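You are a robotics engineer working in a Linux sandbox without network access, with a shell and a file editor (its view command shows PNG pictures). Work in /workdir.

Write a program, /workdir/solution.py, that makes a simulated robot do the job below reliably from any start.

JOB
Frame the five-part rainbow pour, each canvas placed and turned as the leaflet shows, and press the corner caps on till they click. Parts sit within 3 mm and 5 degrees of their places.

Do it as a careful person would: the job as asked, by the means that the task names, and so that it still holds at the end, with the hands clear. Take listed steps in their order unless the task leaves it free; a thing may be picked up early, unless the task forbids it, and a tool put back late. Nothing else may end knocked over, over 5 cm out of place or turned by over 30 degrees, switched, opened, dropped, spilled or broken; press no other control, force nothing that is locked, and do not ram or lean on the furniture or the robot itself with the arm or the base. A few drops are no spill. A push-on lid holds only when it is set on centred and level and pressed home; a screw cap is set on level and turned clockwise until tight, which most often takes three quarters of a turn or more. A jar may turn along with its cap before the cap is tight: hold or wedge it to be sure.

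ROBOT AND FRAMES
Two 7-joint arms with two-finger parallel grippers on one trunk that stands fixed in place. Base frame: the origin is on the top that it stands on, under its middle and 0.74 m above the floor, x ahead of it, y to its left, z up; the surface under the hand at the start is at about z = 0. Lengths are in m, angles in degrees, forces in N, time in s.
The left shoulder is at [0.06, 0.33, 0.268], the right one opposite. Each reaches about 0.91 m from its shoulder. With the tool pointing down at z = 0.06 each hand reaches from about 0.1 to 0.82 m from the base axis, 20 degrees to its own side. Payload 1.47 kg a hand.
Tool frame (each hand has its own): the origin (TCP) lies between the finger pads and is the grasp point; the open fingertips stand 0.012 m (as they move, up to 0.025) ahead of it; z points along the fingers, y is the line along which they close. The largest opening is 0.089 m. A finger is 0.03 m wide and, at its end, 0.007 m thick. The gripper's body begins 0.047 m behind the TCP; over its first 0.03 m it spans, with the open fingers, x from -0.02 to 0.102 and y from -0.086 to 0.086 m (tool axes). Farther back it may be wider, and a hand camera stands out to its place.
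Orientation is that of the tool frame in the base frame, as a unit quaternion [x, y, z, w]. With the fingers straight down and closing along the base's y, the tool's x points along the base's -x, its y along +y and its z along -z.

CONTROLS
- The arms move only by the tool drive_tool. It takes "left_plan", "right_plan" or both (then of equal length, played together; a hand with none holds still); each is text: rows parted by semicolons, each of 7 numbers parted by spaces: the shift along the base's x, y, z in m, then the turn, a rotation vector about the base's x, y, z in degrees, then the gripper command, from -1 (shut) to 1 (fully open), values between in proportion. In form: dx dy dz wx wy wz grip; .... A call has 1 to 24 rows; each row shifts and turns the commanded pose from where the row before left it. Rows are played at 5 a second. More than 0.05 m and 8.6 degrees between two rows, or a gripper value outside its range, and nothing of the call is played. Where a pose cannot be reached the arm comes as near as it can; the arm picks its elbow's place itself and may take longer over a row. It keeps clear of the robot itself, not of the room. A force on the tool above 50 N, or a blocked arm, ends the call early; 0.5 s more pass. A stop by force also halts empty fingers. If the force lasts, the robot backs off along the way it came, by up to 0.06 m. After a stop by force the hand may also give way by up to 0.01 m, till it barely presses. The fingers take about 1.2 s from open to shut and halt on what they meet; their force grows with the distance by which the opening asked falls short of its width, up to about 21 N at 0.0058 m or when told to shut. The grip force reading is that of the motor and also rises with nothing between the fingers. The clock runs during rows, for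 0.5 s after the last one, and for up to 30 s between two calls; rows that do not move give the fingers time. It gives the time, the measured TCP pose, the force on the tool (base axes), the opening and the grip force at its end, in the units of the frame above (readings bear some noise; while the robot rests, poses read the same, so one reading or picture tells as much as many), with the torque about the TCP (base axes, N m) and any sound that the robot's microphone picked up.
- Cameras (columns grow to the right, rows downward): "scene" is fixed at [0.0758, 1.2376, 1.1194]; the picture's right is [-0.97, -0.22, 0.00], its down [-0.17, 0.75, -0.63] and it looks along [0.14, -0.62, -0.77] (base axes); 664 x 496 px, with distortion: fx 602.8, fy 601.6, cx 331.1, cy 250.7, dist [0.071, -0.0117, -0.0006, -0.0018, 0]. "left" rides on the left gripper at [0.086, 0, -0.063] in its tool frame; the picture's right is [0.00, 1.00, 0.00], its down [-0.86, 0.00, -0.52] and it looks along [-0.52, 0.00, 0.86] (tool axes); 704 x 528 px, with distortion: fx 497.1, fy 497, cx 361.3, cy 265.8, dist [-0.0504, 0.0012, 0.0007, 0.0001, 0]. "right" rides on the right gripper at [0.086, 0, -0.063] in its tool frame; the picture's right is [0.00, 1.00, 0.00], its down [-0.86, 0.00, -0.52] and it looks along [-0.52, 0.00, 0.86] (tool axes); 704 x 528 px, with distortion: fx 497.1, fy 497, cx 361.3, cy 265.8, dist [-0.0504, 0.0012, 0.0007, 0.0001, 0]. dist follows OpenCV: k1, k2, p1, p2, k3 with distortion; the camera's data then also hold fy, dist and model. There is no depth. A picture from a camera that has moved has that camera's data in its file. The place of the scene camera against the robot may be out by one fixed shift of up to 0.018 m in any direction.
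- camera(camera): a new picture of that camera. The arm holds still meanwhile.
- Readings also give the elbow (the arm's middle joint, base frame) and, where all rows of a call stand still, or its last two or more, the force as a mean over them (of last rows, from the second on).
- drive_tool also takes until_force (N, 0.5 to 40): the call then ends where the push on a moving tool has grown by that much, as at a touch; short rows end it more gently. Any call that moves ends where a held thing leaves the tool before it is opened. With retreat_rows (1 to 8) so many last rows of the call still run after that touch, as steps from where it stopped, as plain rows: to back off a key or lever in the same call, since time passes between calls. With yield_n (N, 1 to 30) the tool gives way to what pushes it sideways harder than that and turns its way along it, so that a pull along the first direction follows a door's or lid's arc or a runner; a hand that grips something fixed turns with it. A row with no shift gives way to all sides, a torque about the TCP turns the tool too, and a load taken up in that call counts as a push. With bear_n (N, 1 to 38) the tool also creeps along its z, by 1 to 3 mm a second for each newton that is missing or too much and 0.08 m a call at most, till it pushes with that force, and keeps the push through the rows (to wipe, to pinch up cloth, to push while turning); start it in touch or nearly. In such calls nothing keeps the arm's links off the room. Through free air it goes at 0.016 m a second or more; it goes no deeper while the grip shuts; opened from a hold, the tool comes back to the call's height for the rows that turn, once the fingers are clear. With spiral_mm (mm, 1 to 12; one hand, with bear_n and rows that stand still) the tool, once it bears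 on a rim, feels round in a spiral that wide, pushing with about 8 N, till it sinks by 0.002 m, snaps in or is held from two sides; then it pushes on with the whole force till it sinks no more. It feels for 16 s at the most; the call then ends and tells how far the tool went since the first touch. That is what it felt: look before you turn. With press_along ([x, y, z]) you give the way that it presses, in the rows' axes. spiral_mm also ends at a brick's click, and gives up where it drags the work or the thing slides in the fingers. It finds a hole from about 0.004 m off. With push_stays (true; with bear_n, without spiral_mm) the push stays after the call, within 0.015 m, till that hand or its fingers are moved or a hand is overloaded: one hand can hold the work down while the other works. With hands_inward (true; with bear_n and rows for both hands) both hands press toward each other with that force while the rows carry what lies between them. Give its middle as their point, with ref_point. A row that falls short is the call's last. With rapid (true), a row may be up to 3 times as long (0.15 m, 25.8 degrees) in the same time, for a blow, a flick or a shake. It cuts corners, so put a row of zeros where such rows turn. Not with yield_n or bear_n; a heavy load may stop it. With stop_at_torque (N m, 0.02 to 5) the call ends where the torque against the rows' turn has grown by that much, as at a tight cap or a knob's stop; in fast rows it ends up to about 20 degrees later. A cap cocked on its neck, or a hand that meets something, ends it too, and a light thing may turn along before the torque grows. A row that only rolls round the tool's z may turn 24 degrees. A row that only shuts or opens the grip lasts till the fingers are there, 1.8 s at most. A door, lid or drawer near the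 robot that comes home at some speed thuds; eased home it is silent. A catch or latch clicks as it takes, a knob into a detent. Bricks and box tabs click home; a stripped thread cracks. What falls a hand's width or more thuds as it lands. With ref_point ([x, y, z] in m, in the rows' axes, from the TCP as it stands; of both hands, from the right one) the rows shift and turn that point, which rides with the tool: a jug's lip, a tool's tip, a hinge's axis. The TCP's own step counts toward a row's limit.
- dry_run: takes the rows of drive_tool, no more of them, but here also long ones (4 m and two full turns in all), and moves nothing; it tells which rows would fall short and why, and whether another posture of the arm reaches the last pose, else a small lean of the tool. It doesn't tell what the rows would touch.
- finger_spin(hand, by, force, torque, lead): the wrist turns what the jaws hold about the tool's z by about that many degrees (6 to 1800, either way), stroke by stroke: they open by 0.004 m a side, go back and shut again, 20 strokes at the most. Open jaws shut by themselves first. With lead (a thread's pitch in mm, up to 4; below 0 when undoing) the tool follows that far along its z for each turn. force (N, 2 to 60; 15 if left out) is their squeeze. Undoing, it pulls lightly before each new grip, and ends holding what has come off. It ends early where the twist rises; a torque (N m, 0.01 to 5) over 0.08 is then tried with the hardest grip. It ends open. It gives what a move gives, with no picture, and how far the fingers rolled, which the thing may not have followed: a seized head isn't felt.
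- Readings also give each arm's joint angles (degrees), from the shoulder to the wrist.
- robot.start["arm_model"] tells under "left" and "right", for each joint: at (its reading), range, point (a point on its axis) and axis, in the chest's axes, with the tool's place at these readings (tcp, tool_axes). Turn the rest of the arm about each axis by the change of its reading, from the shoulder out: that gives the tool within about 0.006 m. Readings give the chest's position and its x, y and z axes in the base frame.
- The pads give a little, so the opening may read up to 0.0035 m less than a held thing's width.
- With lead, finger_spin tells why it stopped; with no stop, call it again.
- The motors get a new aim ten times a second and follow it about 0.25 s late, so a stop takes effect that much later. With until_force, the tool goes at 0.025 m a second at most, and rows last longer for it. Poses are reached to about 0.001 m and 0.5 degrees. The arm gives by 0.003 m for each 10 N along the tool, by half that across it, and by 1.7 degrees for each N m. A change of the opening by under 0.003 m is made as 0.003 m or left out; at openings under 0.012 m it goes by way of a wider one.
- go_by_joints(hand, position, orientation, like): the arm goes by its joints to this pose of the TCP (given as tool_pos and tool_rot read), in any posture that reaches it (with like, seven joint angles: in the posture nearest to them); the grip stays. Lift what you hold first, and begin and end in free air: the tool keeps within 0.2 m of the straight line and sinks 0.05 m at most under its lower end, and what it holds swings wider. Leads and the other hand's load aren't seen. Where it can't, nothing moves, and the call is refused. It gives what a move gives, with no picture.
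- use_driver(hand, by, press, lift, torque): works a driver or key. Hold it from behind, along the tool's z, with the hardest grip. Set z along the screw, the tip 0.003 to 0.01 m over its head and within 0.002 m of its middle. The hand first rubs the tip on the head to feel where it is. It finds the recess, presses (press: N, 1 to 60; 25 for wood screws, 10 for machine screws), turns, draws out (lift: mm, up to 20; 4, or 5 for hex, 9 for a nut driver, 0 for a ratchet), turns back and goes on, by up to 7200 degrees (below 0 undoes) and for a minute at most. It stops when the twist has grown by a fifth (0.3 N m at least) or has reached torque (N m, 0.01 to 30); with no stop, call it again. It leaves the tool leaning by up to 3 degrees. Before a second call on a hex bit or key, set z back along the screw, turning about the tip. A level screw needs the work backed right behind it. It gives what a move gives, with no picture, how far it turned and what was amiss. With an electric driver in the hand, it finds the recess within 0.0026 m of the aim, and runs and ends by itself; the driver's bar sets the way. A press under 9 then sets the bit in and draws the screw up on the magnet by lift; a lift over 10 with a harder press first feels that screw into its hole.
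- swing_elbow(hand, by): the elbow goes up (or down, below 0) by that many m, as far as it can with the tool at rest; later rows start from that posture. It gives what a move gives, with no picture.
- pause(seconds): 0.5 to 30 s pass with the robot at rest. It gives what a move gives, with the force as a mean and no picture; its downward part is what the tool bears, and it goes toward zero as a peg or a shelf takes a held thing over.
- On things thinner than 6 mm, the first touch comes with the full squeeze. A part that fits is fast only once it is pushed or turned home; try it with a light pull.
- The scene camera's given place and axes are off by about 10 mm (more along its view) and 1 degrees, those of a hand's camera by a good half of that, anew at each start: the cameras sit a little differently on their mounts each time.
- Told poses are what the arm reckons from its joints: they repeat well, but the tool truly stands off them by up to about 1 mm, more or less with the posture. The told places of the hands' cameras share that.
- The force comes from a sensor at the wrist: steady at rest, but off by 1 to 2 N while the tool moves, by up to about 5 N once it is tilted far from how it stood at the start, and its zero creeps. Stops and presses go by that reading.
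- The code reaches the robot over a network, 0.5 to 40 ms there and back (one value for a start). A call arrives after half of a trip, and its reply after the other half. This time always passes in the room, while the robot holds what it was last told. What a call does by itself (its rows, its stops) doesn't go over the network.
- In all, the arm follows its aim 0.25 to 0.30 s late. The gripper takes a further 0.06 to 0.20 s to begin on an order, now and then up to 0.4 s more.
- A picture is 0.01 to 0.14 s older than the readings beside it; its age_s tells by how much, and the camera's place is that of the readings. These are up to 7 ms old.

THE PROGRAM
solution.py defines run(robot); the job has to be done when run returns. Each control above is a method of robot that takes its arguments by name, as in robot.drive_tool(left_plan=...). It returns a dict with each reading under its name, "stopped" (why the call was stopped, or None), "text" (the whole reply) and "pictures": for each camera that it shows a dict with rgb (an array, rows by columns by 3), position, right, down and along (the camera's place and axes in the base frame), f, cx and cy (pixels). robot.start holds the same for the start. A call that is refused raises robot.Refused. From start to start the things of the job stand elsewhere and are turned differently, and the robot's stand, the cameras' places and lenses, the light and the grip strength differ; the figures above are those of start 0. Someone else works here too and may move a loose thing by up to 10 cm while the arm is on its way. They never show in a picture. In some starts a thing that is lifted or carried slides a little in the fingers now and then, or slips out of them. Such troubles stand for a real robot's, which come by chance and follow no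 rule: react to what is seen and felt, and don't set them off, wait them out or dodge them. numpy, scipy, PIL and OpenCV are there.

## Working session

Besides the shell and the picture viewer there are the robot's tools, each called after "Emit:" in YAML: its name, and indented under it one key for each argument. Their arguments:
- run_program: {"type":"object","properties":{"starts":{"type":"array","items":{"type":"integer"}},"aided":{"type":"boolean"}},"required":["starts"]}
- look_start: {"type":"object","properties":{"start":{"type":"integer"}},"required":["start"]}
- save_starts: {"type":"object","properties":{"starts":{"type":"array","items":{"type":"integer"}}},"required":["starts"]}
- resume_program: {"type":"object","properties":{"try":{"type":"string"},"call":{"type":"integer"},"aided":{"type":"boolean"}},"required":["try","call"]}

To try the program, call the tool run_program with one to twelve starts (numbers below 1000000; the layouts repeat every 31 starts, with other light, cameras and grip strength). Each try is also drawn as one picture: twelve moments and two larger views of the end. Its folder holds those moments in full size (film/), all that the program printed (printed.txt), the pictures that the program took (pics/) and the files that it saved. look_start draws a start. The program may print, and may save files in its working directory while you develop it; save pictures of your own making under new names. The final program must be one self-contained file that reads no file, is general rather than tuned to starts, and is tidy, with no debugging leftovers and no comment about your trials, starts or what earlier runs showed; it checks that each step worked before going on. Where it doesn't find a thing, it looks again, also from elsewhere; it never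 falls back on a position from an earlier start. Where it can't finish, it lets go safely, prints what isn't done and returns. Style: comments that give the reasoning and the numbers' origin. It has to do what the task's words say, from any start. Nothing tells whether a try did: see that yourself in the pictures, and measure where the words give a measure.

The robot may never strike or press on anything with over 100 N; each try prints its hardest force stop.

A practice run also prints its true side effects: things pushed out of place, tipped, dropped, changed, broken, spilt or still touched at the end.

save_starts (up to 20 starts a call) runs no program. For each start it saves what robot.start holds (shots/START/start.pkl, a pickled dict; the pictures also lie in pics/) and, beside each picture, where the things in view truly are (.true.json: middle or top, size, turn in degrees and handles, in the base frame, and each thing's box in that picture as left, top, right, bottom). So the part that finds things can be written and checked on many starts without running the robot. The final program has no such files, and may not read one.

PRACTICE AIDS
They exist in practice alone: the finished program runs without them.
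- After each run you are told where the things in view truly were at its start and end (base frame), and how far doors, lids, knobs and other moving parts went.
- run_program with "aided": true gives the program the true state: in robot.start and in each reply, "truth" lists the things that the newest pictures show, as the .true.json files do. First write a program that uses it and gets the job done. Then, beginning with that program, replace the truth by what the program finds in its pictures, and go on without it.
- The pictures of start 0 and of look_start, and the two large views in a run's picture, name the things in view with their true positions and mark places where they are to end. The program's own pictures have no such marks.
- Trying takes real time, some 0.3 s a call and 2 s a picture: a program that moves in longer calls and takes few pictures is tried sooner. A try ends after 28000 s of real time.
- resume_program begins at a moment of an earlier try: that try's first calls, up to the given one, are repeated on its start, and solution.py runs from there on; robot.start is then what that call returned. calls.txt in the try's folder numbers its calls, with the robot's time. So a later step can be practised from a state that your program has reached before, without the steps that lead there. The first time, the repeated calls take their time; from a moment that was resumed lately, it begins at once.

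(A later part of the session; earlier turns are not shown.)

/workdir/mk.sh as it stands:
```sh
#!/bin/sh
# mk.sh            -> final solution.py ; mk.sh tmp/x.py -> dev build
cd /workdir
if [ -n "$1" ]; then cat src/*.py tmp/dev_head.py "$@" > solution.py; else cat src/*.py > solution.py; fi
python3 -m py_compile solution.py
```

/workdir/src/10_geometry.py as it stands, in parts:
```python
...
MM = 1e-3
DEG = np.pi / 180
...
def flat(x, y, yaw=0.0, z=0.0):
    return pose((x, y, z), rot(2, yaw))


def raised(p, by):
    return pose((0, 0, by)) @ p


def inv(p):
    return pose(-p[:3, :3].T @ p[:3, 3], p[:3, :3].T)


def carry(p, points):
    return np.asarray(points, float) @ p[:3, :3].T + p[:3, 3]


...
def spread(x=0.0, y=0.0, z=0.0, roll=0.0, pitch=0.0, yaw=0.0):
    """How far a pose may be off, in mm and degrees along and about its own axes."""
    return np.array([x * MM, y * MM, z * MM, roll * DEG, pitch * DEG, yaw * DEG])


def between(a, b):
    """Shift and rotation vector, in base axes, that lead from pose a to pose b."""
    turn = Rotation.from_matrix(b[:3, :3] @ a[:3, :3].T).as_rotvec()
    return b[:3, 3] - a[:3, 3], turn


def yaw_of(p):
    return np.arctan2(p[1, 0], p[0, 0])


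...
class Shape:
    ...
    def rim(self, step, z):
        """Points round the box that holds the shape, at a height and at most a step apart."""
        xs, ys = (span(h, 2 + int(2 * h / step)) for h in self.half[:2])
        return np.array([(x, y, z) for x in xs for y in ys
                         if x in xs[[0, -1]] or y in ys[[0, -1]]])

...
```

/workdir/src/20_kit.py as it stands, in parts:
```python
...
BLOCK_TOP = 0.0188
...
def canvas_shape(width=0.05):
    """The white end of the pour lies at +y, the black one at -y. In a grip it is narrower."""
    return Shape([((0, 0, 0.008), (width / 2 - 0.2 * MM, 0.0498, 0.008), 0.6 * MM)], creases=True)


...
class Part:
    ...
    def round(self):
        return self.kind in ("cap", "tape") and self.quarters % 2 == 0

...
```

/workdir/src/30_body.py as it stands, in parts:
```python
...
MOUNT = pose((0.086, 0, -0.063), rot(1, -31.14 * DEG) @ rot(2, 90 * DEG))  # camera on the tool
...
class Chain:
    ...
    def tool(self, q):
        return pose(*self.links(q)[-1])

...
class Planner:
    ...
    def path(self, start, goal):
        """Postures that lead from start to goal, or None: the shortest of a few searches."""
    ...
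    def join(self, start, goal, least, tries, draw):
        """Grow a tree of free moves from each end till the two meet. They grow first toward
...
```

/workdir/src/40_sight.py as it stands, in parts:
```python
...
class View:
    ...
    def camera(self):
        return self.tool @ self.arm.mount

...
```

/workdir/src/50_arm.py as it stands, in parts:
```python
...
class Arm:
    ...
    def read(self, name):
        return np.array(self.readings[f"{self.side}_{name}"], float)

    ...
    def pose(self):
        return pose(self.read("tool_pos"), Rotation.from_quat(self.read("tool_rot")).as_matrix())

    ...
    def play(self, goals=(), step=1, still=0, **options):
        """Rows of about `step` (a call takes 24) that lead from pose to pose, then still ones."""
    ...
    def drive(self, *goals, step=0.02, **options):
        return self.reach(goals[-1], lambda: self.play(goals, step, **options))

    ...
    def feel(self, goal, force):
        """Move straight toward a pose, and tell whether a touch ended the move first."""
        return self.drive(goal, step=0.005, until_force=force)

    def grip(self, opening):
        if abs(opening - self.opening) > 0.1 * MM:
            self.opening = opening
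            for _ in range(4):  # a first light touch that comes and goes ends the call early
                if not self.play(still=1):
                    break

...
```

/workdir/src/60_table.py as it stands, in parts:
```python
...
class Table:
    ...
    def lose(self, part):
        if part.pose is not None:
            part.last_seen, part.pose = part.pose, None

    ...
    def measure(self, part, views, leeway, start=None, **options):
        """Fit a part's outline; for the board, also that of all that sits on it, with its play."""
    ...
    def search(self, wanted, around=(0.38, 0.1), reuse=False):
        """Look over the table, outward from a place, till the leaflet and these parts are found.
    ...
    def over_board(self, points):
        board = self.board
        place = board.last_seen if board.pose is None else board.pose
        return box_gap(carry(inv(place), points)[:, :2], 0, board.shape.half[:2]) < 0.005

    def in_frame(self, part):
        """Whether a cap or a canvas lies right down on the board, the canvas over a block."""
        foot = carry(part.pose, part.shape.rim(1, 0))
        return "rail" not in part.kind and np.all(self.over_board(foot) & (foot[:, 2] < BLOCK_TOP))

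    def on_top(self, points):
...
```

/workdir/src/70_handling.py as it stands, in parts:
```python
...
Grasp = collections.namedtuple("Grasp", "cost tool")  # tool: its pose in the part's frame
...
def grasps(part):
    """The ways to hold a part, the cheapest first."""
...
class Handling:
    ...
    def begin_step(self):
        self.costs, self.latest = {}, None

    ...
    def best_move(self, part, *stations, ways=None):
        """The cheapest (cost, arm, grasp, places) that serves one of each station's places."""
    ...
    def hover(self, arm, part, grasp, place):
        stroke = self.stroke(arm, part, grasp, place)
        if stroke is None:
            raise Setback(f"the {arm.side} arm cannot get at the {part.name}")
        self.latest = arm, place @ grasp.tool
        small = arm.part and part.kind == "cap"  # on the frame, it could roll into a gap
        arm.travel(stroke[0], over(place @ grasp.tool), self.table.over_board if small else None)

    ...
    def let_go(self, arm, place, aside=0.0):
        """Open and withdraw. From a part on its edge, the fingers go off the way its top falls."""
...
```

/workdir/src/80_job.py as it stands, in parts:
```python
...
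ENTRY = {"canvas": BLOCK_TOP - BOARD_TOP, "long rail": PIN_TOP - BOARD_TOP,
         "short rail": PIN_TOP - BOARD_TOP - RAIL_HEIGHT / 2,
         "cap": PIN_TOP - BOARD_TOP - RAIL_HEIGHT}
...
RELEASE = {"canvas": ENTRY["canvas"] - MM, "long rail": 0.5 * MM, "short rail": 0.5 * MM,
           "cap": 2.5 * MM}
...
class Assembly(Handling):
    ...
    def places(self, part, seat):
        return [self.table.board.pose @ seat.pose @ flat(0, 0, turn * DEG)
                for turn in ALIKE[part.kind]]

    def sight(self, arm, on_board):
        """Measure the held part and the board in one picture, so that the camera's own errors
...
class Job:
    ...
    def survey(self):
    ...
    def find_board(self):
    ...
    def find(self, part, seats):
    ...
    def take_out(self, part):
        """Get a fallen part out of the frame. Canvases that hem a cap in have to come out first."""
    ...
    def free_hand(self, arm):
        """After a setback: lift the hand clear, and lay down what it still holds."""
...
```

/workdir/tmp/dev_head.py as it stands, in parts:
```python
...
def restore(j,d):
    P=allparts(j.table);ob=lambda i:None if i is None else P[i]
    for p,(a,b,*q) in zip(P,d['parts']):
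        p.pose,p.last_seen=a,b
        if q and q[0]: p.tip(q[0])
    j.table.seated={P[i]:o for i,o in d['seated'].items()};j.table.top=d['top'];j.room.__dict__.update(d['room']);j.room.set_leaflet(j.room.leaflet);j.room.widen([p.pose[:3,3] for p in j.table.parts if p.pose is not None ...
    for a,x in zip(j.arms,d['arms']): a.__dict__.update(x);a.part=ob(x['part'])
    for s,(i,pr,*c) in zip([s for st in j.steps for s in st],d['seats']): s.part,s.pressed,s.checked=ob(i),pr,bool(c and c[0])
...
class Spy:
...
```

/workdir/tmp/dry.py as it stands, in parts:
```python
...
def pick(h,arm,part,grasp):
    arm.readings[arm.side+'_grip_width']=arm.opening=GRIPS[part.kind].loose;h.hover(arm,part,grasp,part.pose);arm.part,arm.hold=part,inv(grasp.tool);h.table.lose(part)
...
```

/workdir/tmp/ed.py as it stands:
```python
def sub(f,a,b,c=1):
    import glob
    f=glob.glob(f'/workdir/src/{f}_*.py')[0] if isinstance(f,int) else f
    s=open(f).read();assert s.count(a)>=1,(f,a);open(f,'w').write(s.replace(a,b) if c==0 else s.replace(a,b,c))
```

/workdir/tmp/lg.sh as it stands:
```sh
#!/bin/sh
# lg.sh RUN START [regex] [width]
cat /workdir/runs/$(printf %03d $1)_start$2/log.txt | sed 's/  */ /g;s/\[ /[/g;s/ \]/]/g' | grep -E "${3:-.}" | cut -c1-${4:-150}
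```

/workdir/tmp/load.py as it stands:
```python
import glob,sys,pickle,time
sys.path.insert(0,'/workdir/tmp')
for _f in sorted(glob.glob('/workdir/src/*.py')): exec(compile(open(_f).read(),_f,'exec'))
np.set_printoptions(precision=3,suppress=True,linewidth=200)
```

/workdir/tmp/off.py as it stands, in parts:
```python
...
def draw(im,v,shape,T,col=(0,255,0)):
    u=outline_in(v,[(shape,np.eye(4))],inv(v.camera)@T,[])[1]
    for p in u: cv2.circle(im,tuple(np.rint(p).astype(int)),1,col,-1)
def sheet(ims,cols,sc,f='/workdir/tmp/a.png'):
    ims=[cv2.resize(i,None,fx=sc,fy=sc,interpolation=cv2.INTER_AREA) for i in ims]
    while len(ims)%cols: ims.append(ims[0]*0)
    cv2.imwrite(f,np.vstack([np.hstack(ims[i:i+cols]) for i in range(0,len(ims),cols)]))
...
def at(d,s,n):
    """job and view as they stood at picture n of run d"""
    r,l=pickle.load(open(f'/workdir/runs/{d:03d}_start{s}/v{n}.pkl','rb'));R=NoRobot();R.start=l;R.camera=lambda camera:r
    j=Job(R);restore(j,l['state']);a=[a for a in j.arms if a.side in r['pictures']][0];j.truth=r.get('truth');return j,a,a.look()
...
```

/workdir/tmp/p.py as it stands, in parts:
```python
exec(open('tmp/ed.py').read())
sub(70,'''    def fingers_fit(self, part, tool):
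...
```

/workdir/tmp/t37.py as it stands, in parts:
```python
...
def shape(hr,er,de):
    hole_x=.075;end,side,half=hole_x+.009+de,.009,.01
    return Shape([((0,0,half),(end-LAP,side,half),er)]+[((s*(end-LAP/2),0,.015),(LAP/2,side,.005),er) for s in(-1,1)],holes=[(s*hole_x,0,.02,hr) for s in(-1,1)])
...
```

```bash
cd /workdir; sh tmp/lg.sh 46 42 . 120 | grep -vE 'advance|match' | head -64
```

```text
 v23 == purple canvas left 0.22 0.00
 v25 hold 0.28 [0.87 -0.01 0.39 0. 0.09 0.]
 v25 slid 0.85 [0.94 0.11 5.01 -0. 0.63 -0.02]
 v25 board 0.91 [-1.28 0.35 -0.01 0.36]
 v25 alone 0.90 [-0.02 0. 0. 0.01] [234.27 231.94 -0.] -84.65
 v26 hold 0.99 [0.02 0.01 -0.01 -0. -0.02 -0.]
 v26 board 0.92 [-0.14 0.02 -0.04 0.05]
 v26 alone 0.92 [-0. 0. -0. -0.] [234.12 231.97 -0.05] -84.60
 v26 down [0.04 -0.09 9.84]
 v27 board 0.64 [-0.08 -0.25 -0.2 -0.02]
 v27 alone 0.96 [0.01 0. -0.03 -0.01] [234.06 231.72 -0.28] -84.63
 v27 seat purple canvas 0.29 [-0.11 1.75 -0.02 0. 0. -1.49]
 v30 seat purple canvas 0.42 [0.25 2.92 -3.43 -0.47 0.21 0.83]
Setback: the purple canvas is not seen to sit in its place
 v34 examined 0.81 0 [246.4 98.62 16.88] -83.59 11.53
 v34 == purple canvas right 0.10 0.00
 v36 hold 1.00 [0.05 0.22 -0.01 0.01 -0.05 0.03]
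 v36 board 0.98 [1.15 -0.55 0.23 -0.18]
 v36 alone 0.98 [0.01 0. -0.01 -0.] [235.23 231.16 -0.06] -84.82
 v37 hold 0.98 [0.01 -0. -0.08 0.02 -0.08 0.01]
 v37 board 0.98 [-0.31 -0.28 -0.18 0.01]
 v37 alone 0.98 [-0. -0. -0. 0.] [234.91 230.88 -0.24] -84.81
 v37 down [0.05 0.01 9.22]
 v38 board 0.97 [0.24 0.32 0.31 0.06]
 v38 alone 0.93 [-0.01 -0.01 -0.06 -0.] [235.14 231.19 0.02] -84.75
 v38 seat purple canvas 1.00 [-0.14 0.19 0.58 0. 0. -0.13]
 v38 == blue canvas left 0.31 0.00
 v40 hold 0.38 [0.56 -0.46 0.3 -0.01 0.03 -0.01]
 v40 slid 0.80 [1.17 -0.04 5.82 -0.01 0.55 -0.01]
 v40 board 0.98 [-0.81 0.15 0.02 0.23]
 v40 alone 0.93 [0.01 0.15 -0.15 -0.08] [234.34 231.49 -0.11] -84.60
 v41 hold 0.76 [-0.01 -0.01 0.01 -0. -0.06 -0.]
 v41 slid 0.89 [0.23 0.16 -0.42 0. 0.21 0.]
 v41 board 0.98 [-0.48 0.4 0.02 0.07]
 v41 alone 0.92 [-0.12 -0.02 0.04 -0.] [233.74 231.87 -0.06] -84.53
 v41 down [0.81 -0.41 9.22]
 v42 board 0.79 [0.51 -0.31 0.02 -0.08]
 v42 alone 0.97 [0.13 0.31 -0.32 -0.11] [234.38 231.87 -0.36] -84.71
 v42 seat blue canvas 0.22 [0.98 -0.46 0.15 0. 0. -0.28]
 v45 seat blue canvas 0.58 [-0.05 -2.84 2.13 2.21 -0.11 0.01]
Setback: the blue canvas is not seen to sit in its place
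 v49 examined 0.84 0 [240.23 161.09 15.79] -84.56 11.95
 v49 relay? 13.41 13.04 0.12
 v49 == relay blue canvas left right [0.5 -0.15] 13.00
 v51 hold 0.69 [0.5 0.12 0.09 -0. 0.13 0.]
 v51 slid 0.91 [-0.35 0.07 0.37 -0.02 1.45 0.01]
 v51 == blue canvas right 0.13 0.00
 v53 hold 0.89 [0.15 0.12 -0.72 -0. 0.12 -0.]
 v53 board 1.00 [-0.42 -0.33 0.73 -0.15]
 v53 alone 0.96 [-0.03 0.13 -0.11 -0.07] [233.92 231.68 0.27] -84.93
 v54 hold 0.98 [0.22 0.16 -0.58 0.01 -0.02 0.02]
 v54 board 0.94 [0.4 -0.02 -0.21 0.22]
 v54 alone 1.00 [-0.12 -0.03 0.03 -0.03] [234.21 231.62 0.09] -84.74
 v54 down [-0.19 0.28 9.52]
 v55 board 0.81 [-0.09 -0.22 -0.03 -0.]
 v55 alone 0.93 [-0.08 0.02 -0.05 -0.02] [234.04 231.43 0.01] -84.77
 v55 seat blue canvas 1.00 [0.87 0.29 0.45 0. 0. -0.01]
 v55 == green canvas right 0.82 0.50
 v57 hold 0.97 [0.55 0.13 -0.11 -0. 0.42 -0.]
 v57 board 0.99 [-0.05 0.17 0.45 0.1]
 v57 alone 0.96 [-0.17 0.15 -0.14 -0.07] [233.82 231.75 0.33] -84.74
 v58 hold 0.95 [0.06 0.14 -0.24 0.02 0.19 0.01]
 v58 board 0.91 [0.3 -0.03 -0.09 -0.03]
 v58 alone 1.00 [-0.14 -0.05 0.04 -0.03] [233.97 231.66 0.27] -84.81
```

```bash
cd /workdir && cat > tmp/calv.py <<'E'
import sys;sys.path.insert(0,'/workdir/tmp');exec(open('/workdir/tmp/off.py').read())
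d,s,N=map(int,sys.argv[1:4]);last=None
for n in range(N):
    j,a,v=at(d,s,n);m=[np.round(np.concatenate(between(np.eye(4),inv(MOUNT)@b.mount))/spread(1,1,1,1,1,1),1).tolist() for b in j.arms]
    if m!=last: print('  mounts',m,'board',None if j.table.board.pose is None else (j.table.board.pose[:3,3]/MM))
    last=m
    if all(b.calibrated for b in j.arms): break
    print(n,a.side[0],np.round(v.camera[:3,3]*100),'yaw %.0f tilt %.0f'%(yaw_of(v.tool)/DEG,np.arccos(-v.camera[2,2])/DEG))
E
python3 tmp/calv.py 46 42 24; python3 tmp/calv.py 46 59 30;  sed -n '/^def fit/,/^def colours/p' src/40_sight.py
```

```text
  mounts [[0.0, 0.0, 0.0, 0.0, 0.0, 0.0], [0.0, 0.0, 0.0, 0.0, 0.0, 0.0]] board None
0 l [38. 14. 53.] yaw -90 tilt 0
1 l [53. 15. 55.] yaw -60 tilt 0
2 l [37.  7. 55.] yaw -60 tilt 0
3 l [35.  7. 55.] yaw -60 tilt 16
4 l [27. 14. 38.] yaw -120 tilt 0
5 l [22.  9. 20.] yaw -160 tilt 16
6 l [26.  7. 22.] yaw -80 tilt 16
7 l [28. 11. 20.] yaw 29 tilt 16
8 l [30. 12. 34.] yaw 25 tilt 16
  mounts [[3.5, 2.9, -10.3, 0.2, 0.2, -0.0], [0.0, 0.0, 0.0, 0.0, 0.0, 0.0]] board [232.8  231.32   0.  ]
9 r [40.  9. 35.] yaw -4 tilt 31
10 r [32.  8. 18.] yaw -14 tilt 31
11 r [24.  7. 22.] yaw 67 tilt 0
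12 r [22. 11. 20.] yaw 146 tilt 16
13 r [27.  7. 34.] yaw 126 tilt 0
  mounts [[3.5, 2.9, -10.3, 0.2, 0.2, -0.0], [4.8, 3.9, 3.4, -0.5, 0.2, 0.0]] board [235.57 231.59   0.  ]
  mounts [[0.0, 0.0, 0.0, 0.0, 0.0, 0.0], [0.0, 0.0, 0.0, 0.0, 0.0, 0.0]] board None
0 l [34.  1. 53.] yaw -120 tilt 16
1 r [ 25. -22.  53.] yaw 120 tilt 0
2 l [34. 45. 53.] yaw 0 tilt 16
3 l [33. 16. 52.] yaw -180 tilt 45
4 l [29.  9. 38.] yaw -169 tilt 0
5 l [22.  7. 20.] yaw -164 tilt 16
6 l [25.  5. 22.] yaw -84 tilt 16
7 l [27.  9. 20.] yaw 26 tilt 16
8 l [29. 10. 34.] yaw 21 tilt 16
9 l [32.  8. 53.] yaw -0 tilt 0
10 l [28. 11. 38.] yaw -122 tilt 0
11 l [23.  7. 20.] yaw -162 tilt 16
12 l [26.  4. 22.] yaw -82 tilt 16
13 l [28.  9. 20.] yaw 28 tilt 16
14 l [30. 10. 34.] yaw 23 tilt 16
15 l [32.  8. 53.] yaw -0 tilt 0
16 l [28. 11. 38.] yaw -122 tilt 0
17 l [23.  7. 20.] yaw -162 tilt 16
18 l [26.  4. 22.] yaw -82 tilt 16
19 l [28.  9. 20.] yaw 27 tilt 16
20 l [30. 10. 34.] yaw 23 tilt 16
  mounts [[-0.5, 1.0, 7.1, -0.2, -0.9, 0.0], [0.0, 0.0, 0.0, 0.0, 0.0, 0.0]] board [285.88 211.15   0.  ]
21 r [40.  7. 35.] yaw -5 tilt 31
22 r [32.  6. 18.] yaw -15 tilt 31
23 r [28. 10. 22.] yaw 35 tilt 16
24 r [23. 10. 20.] yaw 145 tilt 16
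25 r [27.  5. 34.] yaw 125 tilt 0
  mounts [[-0.5, 1.0, 7.1, -0.2, -0.9, 0.0], [1.9, -4.5, 4.9, -0.0, -0.3, -0.0]] board [287.43 209.85   0.  ]
def fit(views, things, start, leeway, hiders=(), mount_leeway=spread(), blur=0.15 * MM):
    """Measure the pose of a rigid group of (shape, pose), and if asked the camera's mount too.

    hiders are other (shape, pose) in the base frame; blur is by how much the group's pieces or the
    views may disagree. The result's share is the part of the outline that lies on edges, for the
    worse of its two directions: a rail's long sides alone would fit anywhere along it.
    """
    scale = np.append(leeway, mount_leeway)
    free = np.diag(scale)[scale > 0]
    x = np.zeros(len(free))

    def seen(view, at):
        v = at @ free
        return inv(view.camera @ nudge(v[6:])) @ start @ nudge(v[:6])

    for tries in (48, 1, 1):
        found = []
        local = [(shape, inv(start @ nudge(x @ free)) @ place) for shape, place in hiders]
        for view in views:
            points, pixels, normals, outward = outline_in(view, things, seen(view, x), local)
            if len(points) >= 8:
                slopes = np.stack([np.sum((view.project(carry(seen(view, x + 0.01 * d), points))
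                                           - pixels) * normals, 1) / 0.01 for d in np.eye(len(x))], 1)
                depth = np.median(carry(seen(view, x), points)[:, 2])
                coarse = max(1, blur * view.lens[0, 0] / depth / SHARP)
                reach = max(4 * coarse, min(2.5 * norm(slopes).max(), 70) * (tries > 1))
                places, clear = view.edges(pixels, normals, reach)
                found.append((slopes / coarse, places / coarse, clear, outward))
        if not found:
            return Fit(start, 0.0, np.eye(4))
        *columns, outward = (np.concatenate(column) for column in zip(*found))
        step, on_edge = settle(*columns, x, tries)
        x = x + step
    facing = unit(outward[:, :2]) ** 2
    share = min((on_edge @ facing + on_edge.mean()) / (facing.sum(0) + 1))
    return Fit(start @ nudge(x @ free), share, nudge((x @ free)[6:]))


def colours(part):
```

```bash
cd /workdir; sed -n '/^def settle/,/^def fit/p' src/40_sight.py; cat > tmp/cal2.py <<'E'
import sys;sys.path.insert(0,'/workdir/tmp');exec(open('/workdir/tmp/off.py').read())
U=spread(1,1,1,1,1,1)
def load(d,s,ns):
    j,a,v=at(d,s,ns[-1]);vs=[at(d,s,n)[2] for n in ns]
    for v in vs: v.arm=a
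    return j,a,vs
def mnt(a): return np.concatenate(between(np.eye(4),inv(MOUNT)@a.mount))/U
if __name__=='__main__':
  for d,s,ns in((46,42,range(4,9)),(46,59,range(4,9))):
    j,a,vs=load(d,s,ns);T=j.table;b0=T.board.pose;tb=[t for t in j.truth if 'board' in t['name']][0];print(tb['centre'],tb['yaw'],b0[:3,3]/MM,yaw_of(b0)/DEG)
    for z in(-18,-9,0,9,18):
      for roll in (0,.5):
        a.mount=MOUNT@pose((0,0,z*MM));T.board.pose=b0;t=time.time()
        for scale in (1,1,.5):
            r=T.measure(T.board,vs,scale*spread(5,5,yaw=1),mount_leeway=scale*spread(4,4,8,.5,.5,roll));a.mount=a.mount@r.mount;T.board.pose=r.pose
        print(z,roll,'%.2f'%r.share,mnt(a),r.pose[:2,3]/MM,'%.2f %.1fs'%(yaw_of(r.pose)/DEG,time.time()-t))
E
python3 tmp/cal2.py
```

```text
def settle(slopes, places, clear, offset, tries):
    """The step, in units of the spread, that puts most outline points on edges, and which ones.

    Several random first guesses are each drawn to their nearest edges by least squares with an
    ever narrower kernel, and the best end is taken: shadows and neighbours make false edges.
    """
    count = slopes.shape[1]
    steps = np.random.default_rng(0).normal(size=(tries, count)) * (np.arange(tries) > 0)[:, None]
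    widest = max(0.25 * norm(slopes).max(), 2) if tries > 1 else 1.5
    for width in np.geomspace(widest, SHARP, 9):
        miss = places - (steps @ slopes.T)[..., None]
        pull = clear / (1 + (miss / width) ** 2) ** 2
        nearest = pull.argmax(2)[..., None]
        miss, pull = (np.take_along_axis(v, nearest, 2)[..., 0] for v in (miss, pull))
        weight = pull / (2 * width) ** 2  # neighbouring points err alike, so each counts less
        normal = (slopes.T * weight[:, None]) @ slopes + np.eye(count)
        wanted = (weight * miss) @ slopes - steps - offset
        steps = steps + np.linalg.solve(normal, wanted[..., None])[..., 0]
    best = np.argmax(pull.sum(1) - 0.5 * np.sum((steps + offset) ** 2, 1))
    return steps[best], pull[best] > 0.08


def fit(views, things, start, leeway, hiders=(), mount_leeway=spread(), blur=0.15 * MM):
[0.235, 0.231, 0.02] -85.0 [236.7  234.36   0.  ] -84.18896643549083
-18 0 0.88 [  3.47   2.86 -10.29   0.17   0.2   -0.  ] [232.8  231.32] -84.12 0.8s
-18 0.5 0.87 [  3.49   2.82 -10.29   0.17   0.24  -0.35] [231.96 231.21] -83.76 0.8s
-9 0 0.88 [  3.47   2.87 -10.29   0.17   0.2   -0.  ] [232.8  231.32] -84.12 0.8s
-9 0.5 0.87 [  3.49   2.82 -10.3    0.17   0.24  -0.34] [231.98 231.21] -83.77 0.9s
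0 0 0.88 [  3.47   2.87 -10.29   0.17   0.2   -0.  ] [232.8  231.32] -84.12 0.8s
0 0.5 0.87 [  3.49   2.82 -10.3    0.17   0.24  -0.35] [231.97 231.21] -83.76 0.8s
9 0 0.88 [  3.47   2.87 -10.29   0.17   0.2   -0.  ] [232.8  231.32] -84.12 0.8s
9 0.5 0.87 [  3.5    2.82 -10.29   0.17   0.24  -0.35] [231.96 231.21] -83.76 0.8s
18 0 0.88 [  3.47   2.87 -10.29   0.17   0.2   -0.  ] [232.8  231.32] -84.12 0.8s
18 0.5 0.87 [  3.49   2.82 -10.3    0.17   0.24  -0.35] [231.97 231.21] -83.76 0.8s
[0.287, 0.21, 0.02] -105.0 [277.38 210.9    0.  ] -104.24863093730376
-18 0 0.67 [-0.72  0.94  7.26 -0.29 -0.79  0.  ] [285.8  211.26] -104.44 0.8s
-18 0.5 0.67 [-0.84  0.85  7.22 -0.29 -0.86  0.72] [287.43 210.7 ] -105.18 0.8s
-9 0 0.67 [-0.77  0.98  7.32 -0.29 -0.78  0.  ] [285.83 211.29] -104.43 0.8s
-9 0.5 0.68 [-0.83  0.84  7.21 -0.29 -0.86  0.74] [287.47 210.68] -105.20 0.8s
0 0 0.67 [-0.77  0.98  7.33 -0.29 -0.78 -0.  ] [285.84 211.29] -104.43 0.8s
0 0.5 0.68 [-0.86  0.83  7.21 -0.29 -0.87  0.82] [287.66 210.62] -105.28 0.8s
9 0 0.68 [-0.78  0.98  7.33 -0.29 -0.78 -0.  ] [285.84 211.29] -104.42 0.8s
9 0.5 0.68 [-0.86  0.84  7.22 -0.29 -0.87  0.87] [287.76 210.58] -105.33 0.8s
18 0 0.67 [-0.78  0.98  7.33 -0.29 -0.78 -0.  ] [285.83 211.29] -104.43 0.8s
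18 0.5 0.67 [-0.87  0.83  7.22 -0.29 -0.87  0.87] [287.77 210.58] -105.33 0.8s
```

```bash
cd /workdir && cat > tmp/t1.py <<'E'
import sys;sys.path.insert(0,'/workdir/tmp');exec(open('/workdir/tmp/off.py').read())
ims=[]
for s,n in ((42,24),(42,26),(42,27),(42,37),(59,5),(59,7)):
    j,a,v=at(46,s,n);im=v.rgb[...,::-1].copy()
    if a.part: draw(im,v,canvas_shape(a.width),v.tool@a.hold);print('belief',(v.tool@a.hold)[:3,3]/MM,yaw_of(v.tool@a.hold)/DEG,'w',a.width,'tool',v.tool[:3,3]/MM)
    if s==42: print(n,[(t['centre'],t['yaw'],t['tilt']) for t in j.truth if 'purple' in t['name']],v.lens[0],v.lens[1])
    ims.append(im)
sheet(ims,3,.6)
E
python3 tmp/t1.py; sed -n '/^class View/,/def sees/p' src/40_sight.py
```

```text
24 [([0.543, 0.568, 0.008], -45.0, 0)] [497.1   0.  361.3] [  0.  497.  265.8]
belief [246.59  96.91  32.78] -84.6468014783959 w 0.0403 tool [247.   96.8  66.2]
26 [([0.247, 0.097, 0.04], -85.0, 1)] [497.1   0.  361.3] [  0.  497.  265.8]
27 [([0.247, 0.1, 0.024], -84.0, 12)] [497.1   0.  361.3] [  0.  497.  265.8]
belief [247.64  95.36  32.69] -84.49266965440168 w 0.0409 tool [247.9  95.2  60.7]
37 [([0.248, 0.095, 0.04], -84.0, 1)] [497.1   0.  361.3] [  0.  497.  265.8]
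class View:
    """One picture of a hand's camera, undistorted, and the tool's pose when it was taken."""

    def __init__(self, picture, arm):
        self.arm = arm
        # The camera's axes are told with more digits than the tool's, the tool's place steadier.
        axes = Rotation.from_matrix(np.array([picture[k] for k in ("right", "down", "along")]).T)
        self.tool = pose(arm.pose[:3, 3], axes.as_matrix() @ MOUNT[:3, :3].T)
        self.lens = np.array([[picture["f"], 0, picture["cx"]], [0, picture["fy"], picture["cy"]],
                              [0, 0, 1]])
        self.size = picture["rgb"].shape[1::-1]
        maps = cv2.initUndistortRectifyMap(self.lens, np.array(picture["dist"], float), None,
                                           self.lens, self.size, cv2.CV_32FC1)
        self.rgb = cv2.remap(np.ascontiguousarray(picture["rgb"]), *maps, cv2.INTER_CUBIC)
        self.framed = ~self.cover([carry(self.tool, piece) for piece in fingers(arm.width).pieces],
                                  5 if arm.calibrated else 35)
        self.framed[:3] = self.framed[-3:] = self.framed[:, :3] = self.framed[:, -3:] = False
        self.balls = np.vstack([arm.balls()[:-9], arm.other.balls()])  # less the camera's own hand
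        self.radii = 1.25 * np.append(RADII[:-9], RADII)

    def shown(self):
        """Mask of the pixels in which no part of the robot stands."""
        ring = rot(2, np.arange(12) * 30 * DEG)[:, :, 0]
        solids = [c + r * BALL for c, r in zip(self.balls, self.radii)]
        solids += [np.vstack([(x, y, z) + (r + 0.008) * ring for z in ends])
                   for x, y, r, *ends in POSTS]
        return self.framed & ~self.cover(solids, 3)

    def sees(self, points):
```

View /workdir/tmp/a.png

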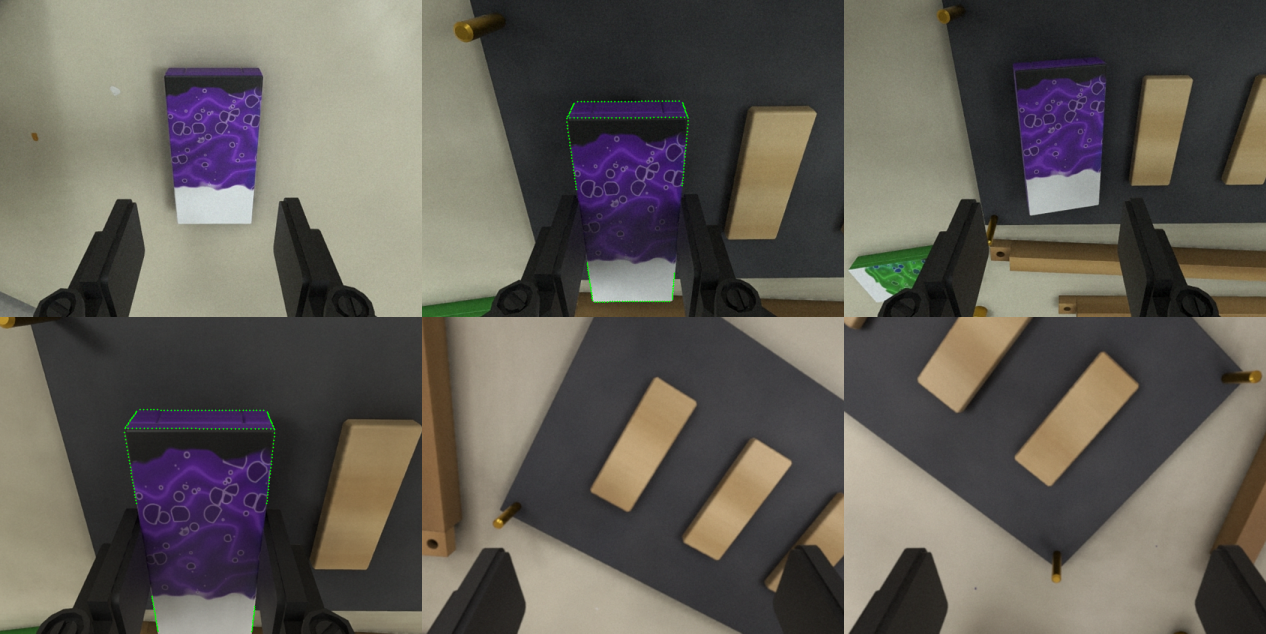

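```bash
cd /workdir; cat > tmp/cv.py <<'E'
# canvas releases: true offset across the block at the last look, force at release, outcome
import sys,glob,re,pickle,numpy as np
for d in sorted(glob.glob('/workdir/runs/0%s_start%s'%(sys.argv[1],sys.argv[2]))):
    L=open(d+'/log.txt').read().split('\n');M={int(l.split()[0]):l for l in open(d+'/moves.txt')};cur=None
    for i,l in enumerate(L):
        m=re.search(r'== (\w+) canvas (\w)\w+ \S+ (\S+)',l)
        if '==' in l: cur=m and m.groups()
        if cur and ' down [' in l:
            n=int(l.split()[0][1:])
            try: r,s=pickle.load(open(f'{d}/v{n}.pkl','rb'));r2,s2=pickle.load(open(f'{d}/v{n+1}.pkl','rb'))
            except: continue
            t=[t for t in r2['truth'] if cur[0] in t['name']][0];c=s['call']
            bad=t['tilt']>3
            if bad or len(sys.argv)>3: print(d[-11:],*cur,'BAD' if bad else 'ok',re.sub(' +',' ',l.split('down')[1]),*[re.sub(r'stopped.*','T',' '.join(M[k].split()[1:2]+M[k].split()[6:])) for k in (c+1,c+2) if k in M])
E
python3 tmp/cv.py 46 42 1; echo; python3 tmp/cv.py '[34][3-9]' '*' | grep -v start42
```

```text
046_start42 purple l 0.00 BAD  [ 0.04 -0.09 9.84] 109.3 0.0537] w 0.0403 g 14.6 F [-0.5, 0.2, 0.4] T 110.5 0.0536] w 0.0567 g 0.1 F [-0.4, 0.2, 0.3]
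046_start42 purple r 0.00 ok  [0.05 0.01 9.22] 152.1 0.0474] w 0.0409 g 13.0 F [0.6, 0.5, 0.5] T 153.2 0.0474] w 0.057 g 0.0 F [0.3, 0.2, 0.2]
046_start42 blue l 0.00 BAD  [ 0.81 -0.41 9.22] 184.8 0.0532] w 0.0403 g 15.4 F [-0.2, 0.4, 0.9] T 186.0 0.0531] w 0.0567 g 0.0 F [0.1, 0.2, 0.2]
046_start42 blue r 0.00 ok  [-0.19 0.28 9.52] 270.1 0.0467] w 0.0403 g 14.3 F [-0.5, 0.5, 0.7] T 271.3 0.0466] w 0.057 g 0.2 F [-0.4, 0.5, -0.2]
046_start42 green r 0.50 ok  [-0.26 -0.03 8.97] 289.2 0.0467] w 0.0403 g 14.3 F [-0.4, 0.6, 0.8] T 290.3 0.0466] w 0.0567 g 0.1 F [-0.2, 0.6, 0.3]
046_start42 yellow l 1.40 ok  [-0.52 0.2 8.72] 321.1 0.0503] w 0.0403 g 14.8 F [0.2, 0.2, 1.5] T 322.2 0.0503] w 0.057 g 0.0 F [-0.2, -0.1, 0.8]
046_start42 red l 0.90 BAD  [0.37 0.29 8.89] 347.4 0.0553] w 0.0409 g 14.3 F [-0.1, 0.1, 0.4] T 348.6 0.0552] w 0.057 g 0.1 F [0.1, 0.0, 0.6]
046_start42 red l 1.40 BAD  [0.15 0.58 8.76] 411.9 0.0492] w 0.0403 g 14.8 F [-0.4, 0.0, 1.3] T 413.1 0.0492] w 0.057 g 0.1 F [0.0, 0.3, 0.5]
Traceback (most recent call last):
  File "/workdir/tmp/cv.py", line 4, in <module>
    L=open(d+'/log.txt').read().split('\n');M={int(l.split()[0]):l for l in open(d+'/moves.txt')};cur=None
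      ~~~~^^^^^^^^^^^^^^
FileNotFoundError: [Errno 2] No such file or directory: '/workdir/runs/038_start24/log.txt'
```

```bash
cd /workdir && sed -i 's/^    L=open/    if not glob.glob(d+"\/log.txt"): continue\n    L=open/' tmp/cv.py; python3 tmp/cv.py '[34][3-9]' '*' | grep -v start42;  python3 tmp/cv.py '[34][3-9]' '*' 1 > tmp/cv.txt; wc -l tmp/cv.txt; grep -c ' T ' tmp/cv.txt; python3 - <<'E'
import re,numpy as np
z=[float(re.search(r'\] [\d.]+ ([\d.]+)\]',l).group(1)) for l in open('/workdir/tmp/cv.txt') if ' 0.00 ' in l[:32] and re.search(r'\] [\d.]+ ([\d.]+)\]',l)]
print(np.round(np.sort(z)*1000).astype(int))
E
sh tmp/lg.sh 46 42 . 120 | grep -vE 'advance|match|board|alone' | sed -n '42,90p' | uniq -c | cut -c6-
```

```text
190 tmp/cv.txt
156
[46 46 46 46 46 46 46 46 46 46 46 46 46 46 46 46 46 46 46 46 46 46 46 47
 47 47 47 47 47 47 47 47 47 47 47 47 47 47 47 47 47 47 47 47 47 47 47 47
 47 47 47 47 47 47 47 47 47 47 47 47 47 47 47 47 47 47 47 47 47 47 47 47
 47 47 47 47 47 47 47 47 47 47 47 47 47 47 47 47 47 47 47 47 47 47 47 47
 47 47 47 47 47 47 47 47 47 47 47 47 47 47 47 48 48 48 48 48 48 48 48 48
 48 48 48 48 48 48 48 49 49 49 49 49 50 50 51 51 53 53 54]
 1  v62 hold 0.76 [-0.02 -0.01 0.03 -0.01 -0.04 -0.]
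 1  v62 slid 0.86 [-0.66 -0.06 -0.53 -0. 0.73 -0.01]
 1  v62 down [-0.52 0.2 8.72]
 1  v63 seat yellow canvas 1.00 [-0.19 0.12 0.85 0. 0. 0.19]
 1  v63 == red canvas left 2.98 0.90
 1  v65 hold 0.51 [1.64 -0.42 0.49 0.02 0.04 0.01]
 1  v65 slid 0.99 [1.08 0.1 4.04 -0. 1.82 0.]
 1  v66 hold 0.97 [0. -0.01 -0. -0. -0.01 -0.]
 1  v66 down [0.37 0.29 8.89]
 1  v67 seat red canvas 0.19 [-1.01 0.24 0.09 0. 0. 0.03]
 1  v70 seat red canvas 0.40 [1.38 -2.35 -1.4 3.6 0.26 -1.6]
 1 Setback: the red canvas is not seen to sit in its place
 1  v74 examined 0.87 0 [222.21 362.98 16.01] -86.46 11.96
 1  v74 relay? 11.40 11.20 1.71
 1  v74 == relay red canvas left left [0.35 0.6] 11.00
 1  v76 hold 0.72 [-0.2 0. 0.79 0.02 -0.22 0.]
 1  v76 slid 0.74 [-0.31 -0. 0.91 0.03 -0.25 0.]
 1  v76 == red canvas left 1.78 1.40
 1  v78 hold 0.70 [0.75 0.08 -0.17 -0.01 -0.28 0.]
 1  v78 slid 0.70 [0.69 0.08 -0.1 -0.01 -0.32 0.]
 1  v79 hold 0.71 [-0.03 0.03 0.03 -0.01 -0.03 -0.]
 1  v79 slid 0.94 [-0.73 0.05 -0.35 -0. 0.63 0.]
 1  v79 down [0.15 0.58 8.76]
 1  v80 seat red canvas 0.46 [0.61 -0.49 -0.06 0. 0. -0.76]
 1  v83 seat red canvas 0.88 [-1.87 -0.44 4.29 -1.08 -4.68 -0.33]
 1 Setback: the red canvas is not seen to sit in its place
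 1  v87 examined 0.96 0 [219.43 366.55 15.94] -84.79 5.44
 1  v87 relay? 3.36 3.08 2.21
 1  v87 == red canvas left 3.36 2.50
 1 Setback: the fingers did not close on the red canvas
 1  v92 examined 0.96 0 [219.46 366.02 15.68] -84.54 5.52
 1  v92 relay? 3.68 3.07 2.21
 1  v92 == red canvas left 3.68 3.00
 1 Setback: the fingers did not close on the red canvas
 1  v97 examined 0.95 0 [219.36 365.74 15.7] -84.67 5.36
 1  v97 relay? 4.19 3.09 3.01
 1  v97 == red canvas left 4.19 3.00
 1 Setback: the fingers did not close on the red canvas
 1  v102 examined 0.97 0 [218.98 365.44 16.04] -84.71 5.13
 1  v102 relay? 4.53 3.10 3.01
 1  v102 == red canvas left 4.53 4.50
 1 Setback: the fingers did not close on the red canvas
 1  v107 examined 0.97 0 [219.39 365.05 15.91] -84.60 5.58
 1  v107 relay? 4.94 3.07 3.01
 1  v107 == red canvas left 4.94 3.00
 1 Setback: the fingers did not close on the red canvas
 1  v112 examined 0.97 0 [219.23 364.9 15.2] -84.92 5.00
 1  v112 relay? 5.03 3.13 3.51
 1  v112 == red canvas left 5.03 3.00
```

```bash
cd /workdir; python3 - <<'E'
exec(open('tmp/ed.py').read())
sub(60,"""        \"\"\"Whether a cap or a canvas lies right down on the board, the canvas over a block.\"\"\"
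        foot = carry(part.pose, part.shape.rim(1, 0))
        return "rail" not in part.kind and np.all(self.over_board(foot) & (foot[:, 2] < BLOCK_TOP))
""","""        \"\"\"Whether a cap or a canvas lies on the board, and down among the blocks.\"\"\"
        return ("rail" not in part.kind and part.pose[2, 3] < BLOCK_TOP - MM
                and self.over_board(carry(part.pose, part.shape.rim(1, 0))).all())
""")
E
cat > tmp/e_rel.py <<'E'
def run(robot):
    import sys,traceback
    global trace
    out=sys.stdout;sys.stdout=open('log.txt','w',buffering=1)
    j=Job(Spy(robot));JOB[:]=[j];j.survey();T,H=j.table,j.hands;arm=j.arms[0];seat=j.steps[0][3];part=T.parts[3]
    for d,along,sh,how in [(d,al,sh,how) for d,al,sh in((1.5,0,5),(-1.5,0,5),(2.5,0,0),(-2.5,0,0),(0,2,5),(0,-2,5),(2,-2,3),(-3.5,0,5),(0,3,0)) for how in 'AB']:
      try:
        H.begin_step()
        for a in j.arms: j.free_hand(a)
        j.find_board()
        if part.pose is None: j.find(part,[])
        if T.in_frame(part) or part.pose[2,3]!=0: j.take_out(part)
        _,arm,g,pl=H.best_move(part,[part.pose],H.places(part,seat),ways=[Grasp(0,raised(t,sh*MM)) for c,t in grasps(part) if c==0])
        H.pick(arm,part,g);place=pl[1];on=inv(T.board.pose)@place
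        H.hover(arm,part,Grasp(0,inv(arm.hold)),place);place=H.sight(arm,on)
        arm.drive(raised(place,ENTRY['canvas']+.014)@inv(arm.hold));place=H.sight(arm,on);at=place@flat(d*MM,along*MM)
        arm.feel(raised(at,RELEASE['canvas'])@inv(arm.hold),6);o=[]
        if how=='B':
            arm.grip(.047);arm.play(still=3);o+=[arm.width,float(arm.read('grip_force'))]
            o+=[arm.play([raised(at,2*MM)@inv(arm.hold)],.002)[:40],arm.read('force'),arm.width];arm.aim=arm.pose
        H.let_go(arm,place);r=j.arms[0].robot.camera(camera=arm.side);t=[t for t in r['truth'] if 'blue' in t['name']][0];b=[t for t in r['truth'] if 'board' in t['name']][0]
        print(arm.side[0],d,along,sh,how,'z',t['centre'][2],'tilt',t['tilt'],b['centre'][:2],*o,file=out)
        if t['tilt']>2 or t['centre'][2]>.02: T.lose(part)
      except Exception as e: print(d,along,sh,how,'EXC',str(e)[:80],file=out);traceback.print_exc(file=sys.stdout)
    sys.stdout=out
E
./mk.sh tmp/e_rel.py
```

```text
(no output)
```

Emit:
run_program:
  starts: [52]
  aided: true

```text
start 52: the program ran to its end; ended at 859 s after 656 calls; force stops 0; side effects: none; picture: runs/047_start52/film.png
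truly, at the start (base frame, m): frame backboard middle [0.321, 0.164, 0.02], turned -90.0 degrees; red mini canvas middle [0.569, -0.147, 0.008], turned -132.0 degrees; yellow mini canvas middle [0.309, 0.638, 0.008], turned -161.0 degrees; green mini canvas middle [0.44, -0.178, 0.008], turned 47.0 degrees; blue mini canvas middle [0.514, 0.575, 0.008], turned 4.0 degrees; purple mini canvas middle [0.395, 0.486, 0.008], turned 75.0 degrees; long frame rail middle [0.452, 0.165, 0.01], turned -91.0 degrees; short frame rail middle [0.237, 0.481, 0.01], turned -165.0 degrees; long frame rail middle [0.503, 0.172, 0.01], turned -87.0 degrees; short frame rail middle [0.557, 0.129, 0.01], turned 90.0 degrees; corner cap middle [0.263, -0.239, 0.008], turned -43.0 degrees; corner cap middle [0.498, -0.067, 0.008], turned 134.0 degrees; corner cap middle [0.304, -0.1, 0.008], turned -129.0 degrees; corner cap middle [0.165, 0.007, 0.008], turned -54.0 degrees; frame leaflet middle [0.698, 0.18, 0.133], turned -85.0 degrees
truly, at the end (base frame, m): frame backboard middle [0.319, 0.165, 0.02], turned -91.0 degrees; red mini canvas middle [0.569, -0.147, 0.008], turned -132.0 degrees; green mini canvas middle [0.44, -0.178, 0.008], turned 47.0 degrees; blue mini canvas middle [0.322, 0.097, 0.023], turned -91.0 degrees; purple mini canvas middle [0.395, 0.486, 0.008], turned 75.0 degrees; long frame rail middle [0.452, 0.165, 0.01], turned -91.0 degrees; short frame rail middle [0.237, 0.481, 0.01], turned -165.0 degrees; long frame rail middle [0.503, 0.172, 0.01], turned -87.0 degrees; short frame rail middle [0.557, 0.129, 0.01], turned 90.0 degrees; corner cap middle [0.263, -0.239, 0.008], turned -43.0 degrees; corner cap middle [0.498, -0.067, 0.008], turned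 134.0 degrees; corner cap middle [0.304, -0.1, 0.008], turned -129.0 degrees; corner cap middle [0.165, 0.007, 0.008], turned -54.0 degrees; frame leaflet middle [0.698, 0.18, 0.133], turned -85.0 degrees
l 1.5 0 5 A z 0.019 tilt 0 [0.321, 0.164]
l 1.5 0 5 B z 0.019 tilt 0 [0.321, 0.164] 0.0468 0.0  [-2.5  1.5  6.7] 0.0476
l -1.5 0 5 A z 0.019 tilt 0 [0.321, 0.165]
l -1.5 0 5 B z 0.019 tilt 0 [0.321, 0.165] 0.0472 0.4  [-0.8 -1.8  6. ] 0.048
l 2.5 0 0 A z 0.019 tilt 0 [0.321, 0.165]
l 2.5 0 0 B z 0.019 tilt 0 [0.321, 0.165] 0.048 2.4  [0.5 0.9 2.7] 0.048
l -2.5 0 0 A z 0.019 tilt 0 [0.321, 0.165]
l -2.5 0 0 B z 0.019 tilt 0 [0.321, 0.165] 0.048 2.3  [-0.3 -0.4  3.6] 0.0488
l 0 2 5 A z 0.023 tilt 5 [0.321, 0.165]
r 0 2 5 B z 0.019 tilt 0 [0.321, 0.165] 0.048 2.1  [-0.2  1.1  0.4] 0.048
l 0 -2 5 A z 0.019 tilt 0 [0.321, 0.165]
l 0 -2 5 B z 0.019 tilt 0 [0.32, 0.165] 0.0476 1.8  [-0.5 -0.1  3.3] 0.0476
l 2 -2 3 A z 0.019 tilt 0 [0.32, 0.165]
l 2 -2 3 B z 0.019 tilt 0 [0.32, 0.165] 0.0468 0.9  [1.7 4.  8.2] 0.048
l -3.5 0 5 A z 0.019 tilt 0 [0.32, 0.165]
l -3.5 0 5 B z 0.024 tilt 12 [0.32, 0.165] 0.0468 0.1  [-1.9  1.4  7.4] 0.0476
r 0 3 0 A z 0.023 tilt 5 [0.319, 0.165]
r 0 3 0 B z 0.023 tilt 5 [0.319, 0.165] 0.048 2.1  [-0.6 -0.3  3. ] 0.048
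```

```bash
cd /workdir; sed -i 's/in((1.5,0,5).*(0,3,0))/in((0,0,0),(0,0,0),(1.5,0,0),(-1.5,0,0),(1.5,0,3),(-1.5,0,3),(0,1,0),(0,-1,0))/' tmp/e_rel.py && ./mk.sh tmp/e_rel.py
```

```text
(no output)
```

Emit:
run_program:
  starts: [42]
  aided: true

```text
start 42: the program ran to its end; ended at 706 s after 518 calls; force stops 0; side effects: none; picture: runs/048_start42/film.png
truly, at the start (base frame, m): frame backboard middle [0.235, 0.231, 0.02], turned -85.0 degrees; red mini canvas middle [0.218, -0.122, 0.008], turned 133.0 degrees; yellow mini canvas middle [0.348, 0.725, 0.008], turned -78.0 degrees; green mini canvas middle [0.406, -0.024, 0.008], turned -164.0 degrees; blue mini canvas middle [0.351, 0.609, 0.008], turned 108.0 degrees; purple mini canvas middle [0.543, 0.568, 0.008], turned -45.0 degrees; long frame rail middle [0.368, 0.242, 0.01], turned -89.0 degrees; short frame rail middle [0.163, 0.563, 0.01], turned -4.0 degrees; long frame rail middle [0.437, 0.309, 0.01], turned -86.0 degrees; short frame rail middle [0.286, -0.26, 0.01], turned -136.0 degrees; corner cap middle [0.498, -0.051, 0.008], turned 179.0 degrees; corner cap middle [0.474, 0.031, 0.008], turned 10.0 degrees; corner cap middle [0.349, -0.146, 0.008], turned -127.0 degrees; frame leaflet middle [0.614, 0.224, 0.133], turned -93.0 degrees
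truly, at the end (base frame, m): frame backboard middle [0.234, 0.233, 0.02], turned -85.0 degrees; yellow mini canvas middle [0.348, 0.725, 0.008], turned -78.0 degrees; green mini canvas middle [0.406, -0.024, 0.008], turned -164.0 degrees; blue mini canvas middle [0.351, 0.6, 0.008], turned 0.0 degrees; purple mini canvas middle [0.543, 0.568, 0.008], turned -45.0 degrees; long frame rail middle [0.369, 0.242, 0.01], turned -89.0 degrees; long frame rail middle [0.437, 0.309, 0.01], turned -86.0 degrees; corner cap middle [0.498, -0.051, 0.008], turned 179.0 degrees; corner cap middle [0.474, 0.031, 0.008], turned 10.0 degrees; frame leaflet middle [0.614, 0.224, 0.133], turned -93.0 degrees
0 0 0 A EXC left arm: stopped (left hand): the held thing left the tool; the commanded pose 
l 0 0 0 B z 0.019 tilt 0 [0.235, 0.231] 0.0479 1.9  [-0.8  0.9  2.9] 0.0479
l 0 0 0 A z 0.019 tilt 0 [0.234, 0.232]
l 0 0 0 B z 0.019 tilt 0 [0.234, 0.232] 0.0479 2.0  [ 1.3 -0.6  2.1] 0.0479
l 1.5 0 0 A z 0.019 tilt 0 [0.234, 0.233]
1.5 0 0 B EXC the right arm cannot get at the blue canvas
r -1.5 0 0 A z 0.019 tilt 0 [0.234, 0.233]
-1.5 0 0 B EXC left arm: stopped in row 2 (left hand): the held thing left the tool; the comman
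r 1.5 0 3 A z 0.019 tilt 0 [0.234, 0.233]
l 1.5 0 3 B z 0.019 tilt 0 [0.234, 0.233] 0.0479 1.6  [0.2 3.1 1.7] 0.0476
-1.5 0 3 A EXC the right arm cannot get at the blue canvas
r -1.5 0 3 B z 0.019 tilt 0 [0.234, 0.232] 0.0469 0.0  [-0.4  0.   3.4] 0.0473
l 0 1 0 A z 0.019 tilt 0 [0.234, 0.234]
r 0 1 0 B z 0.019 tilt 0 [0.234, 0.233] 0.0479 2.0  [-0.2  0.5  1.2] 0.0476
r 0 -1 0 A z 0.019 tilt 0 [0.234, 0.233]
0 -1 0 B EXC left arm: stopped (left hand): the held thing left the tool; the commanded pose
```

```bash
cd /workdir && python3 -c "
import pickle
for n in (26,41,66): print(pickle.load(open(f'runs/046_start42/v{n}.pkl','rb'))[1]['call'])"; cat > tmp/e_rel2.py <<'E'
HOW='A'
def run(robot):
    if 'left_tool_pos' not in robot.start: robot.start=robot.pause(seconds=.5)
    j=Job(Spy(robot));restore(j,pickle.load(open('/workdir/runs/046_start42/v26.pkl','rb'))[1]['state']);arm=j.arms[0]
    def show(): print(arm.width,arm.pose[:3,3]/MM,[(t['centre'],t['tilt']) for t in robot.camera(camera='left')['truth'] if 'purple' in t['name']])
    show();arm.feel(raised(arm.aim,-.015),6);show()
    if HOW=='B':
        arm.grip(.047);arm.play(still=3);show();arm.play([raised(arm.aim,-7*MM)],.002);show()
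    arm.grip(.057);show();robot.pause(seconds=2);show()
E
./mk.sh tmp/e_rel2.py
```

```text
79
134
249
```

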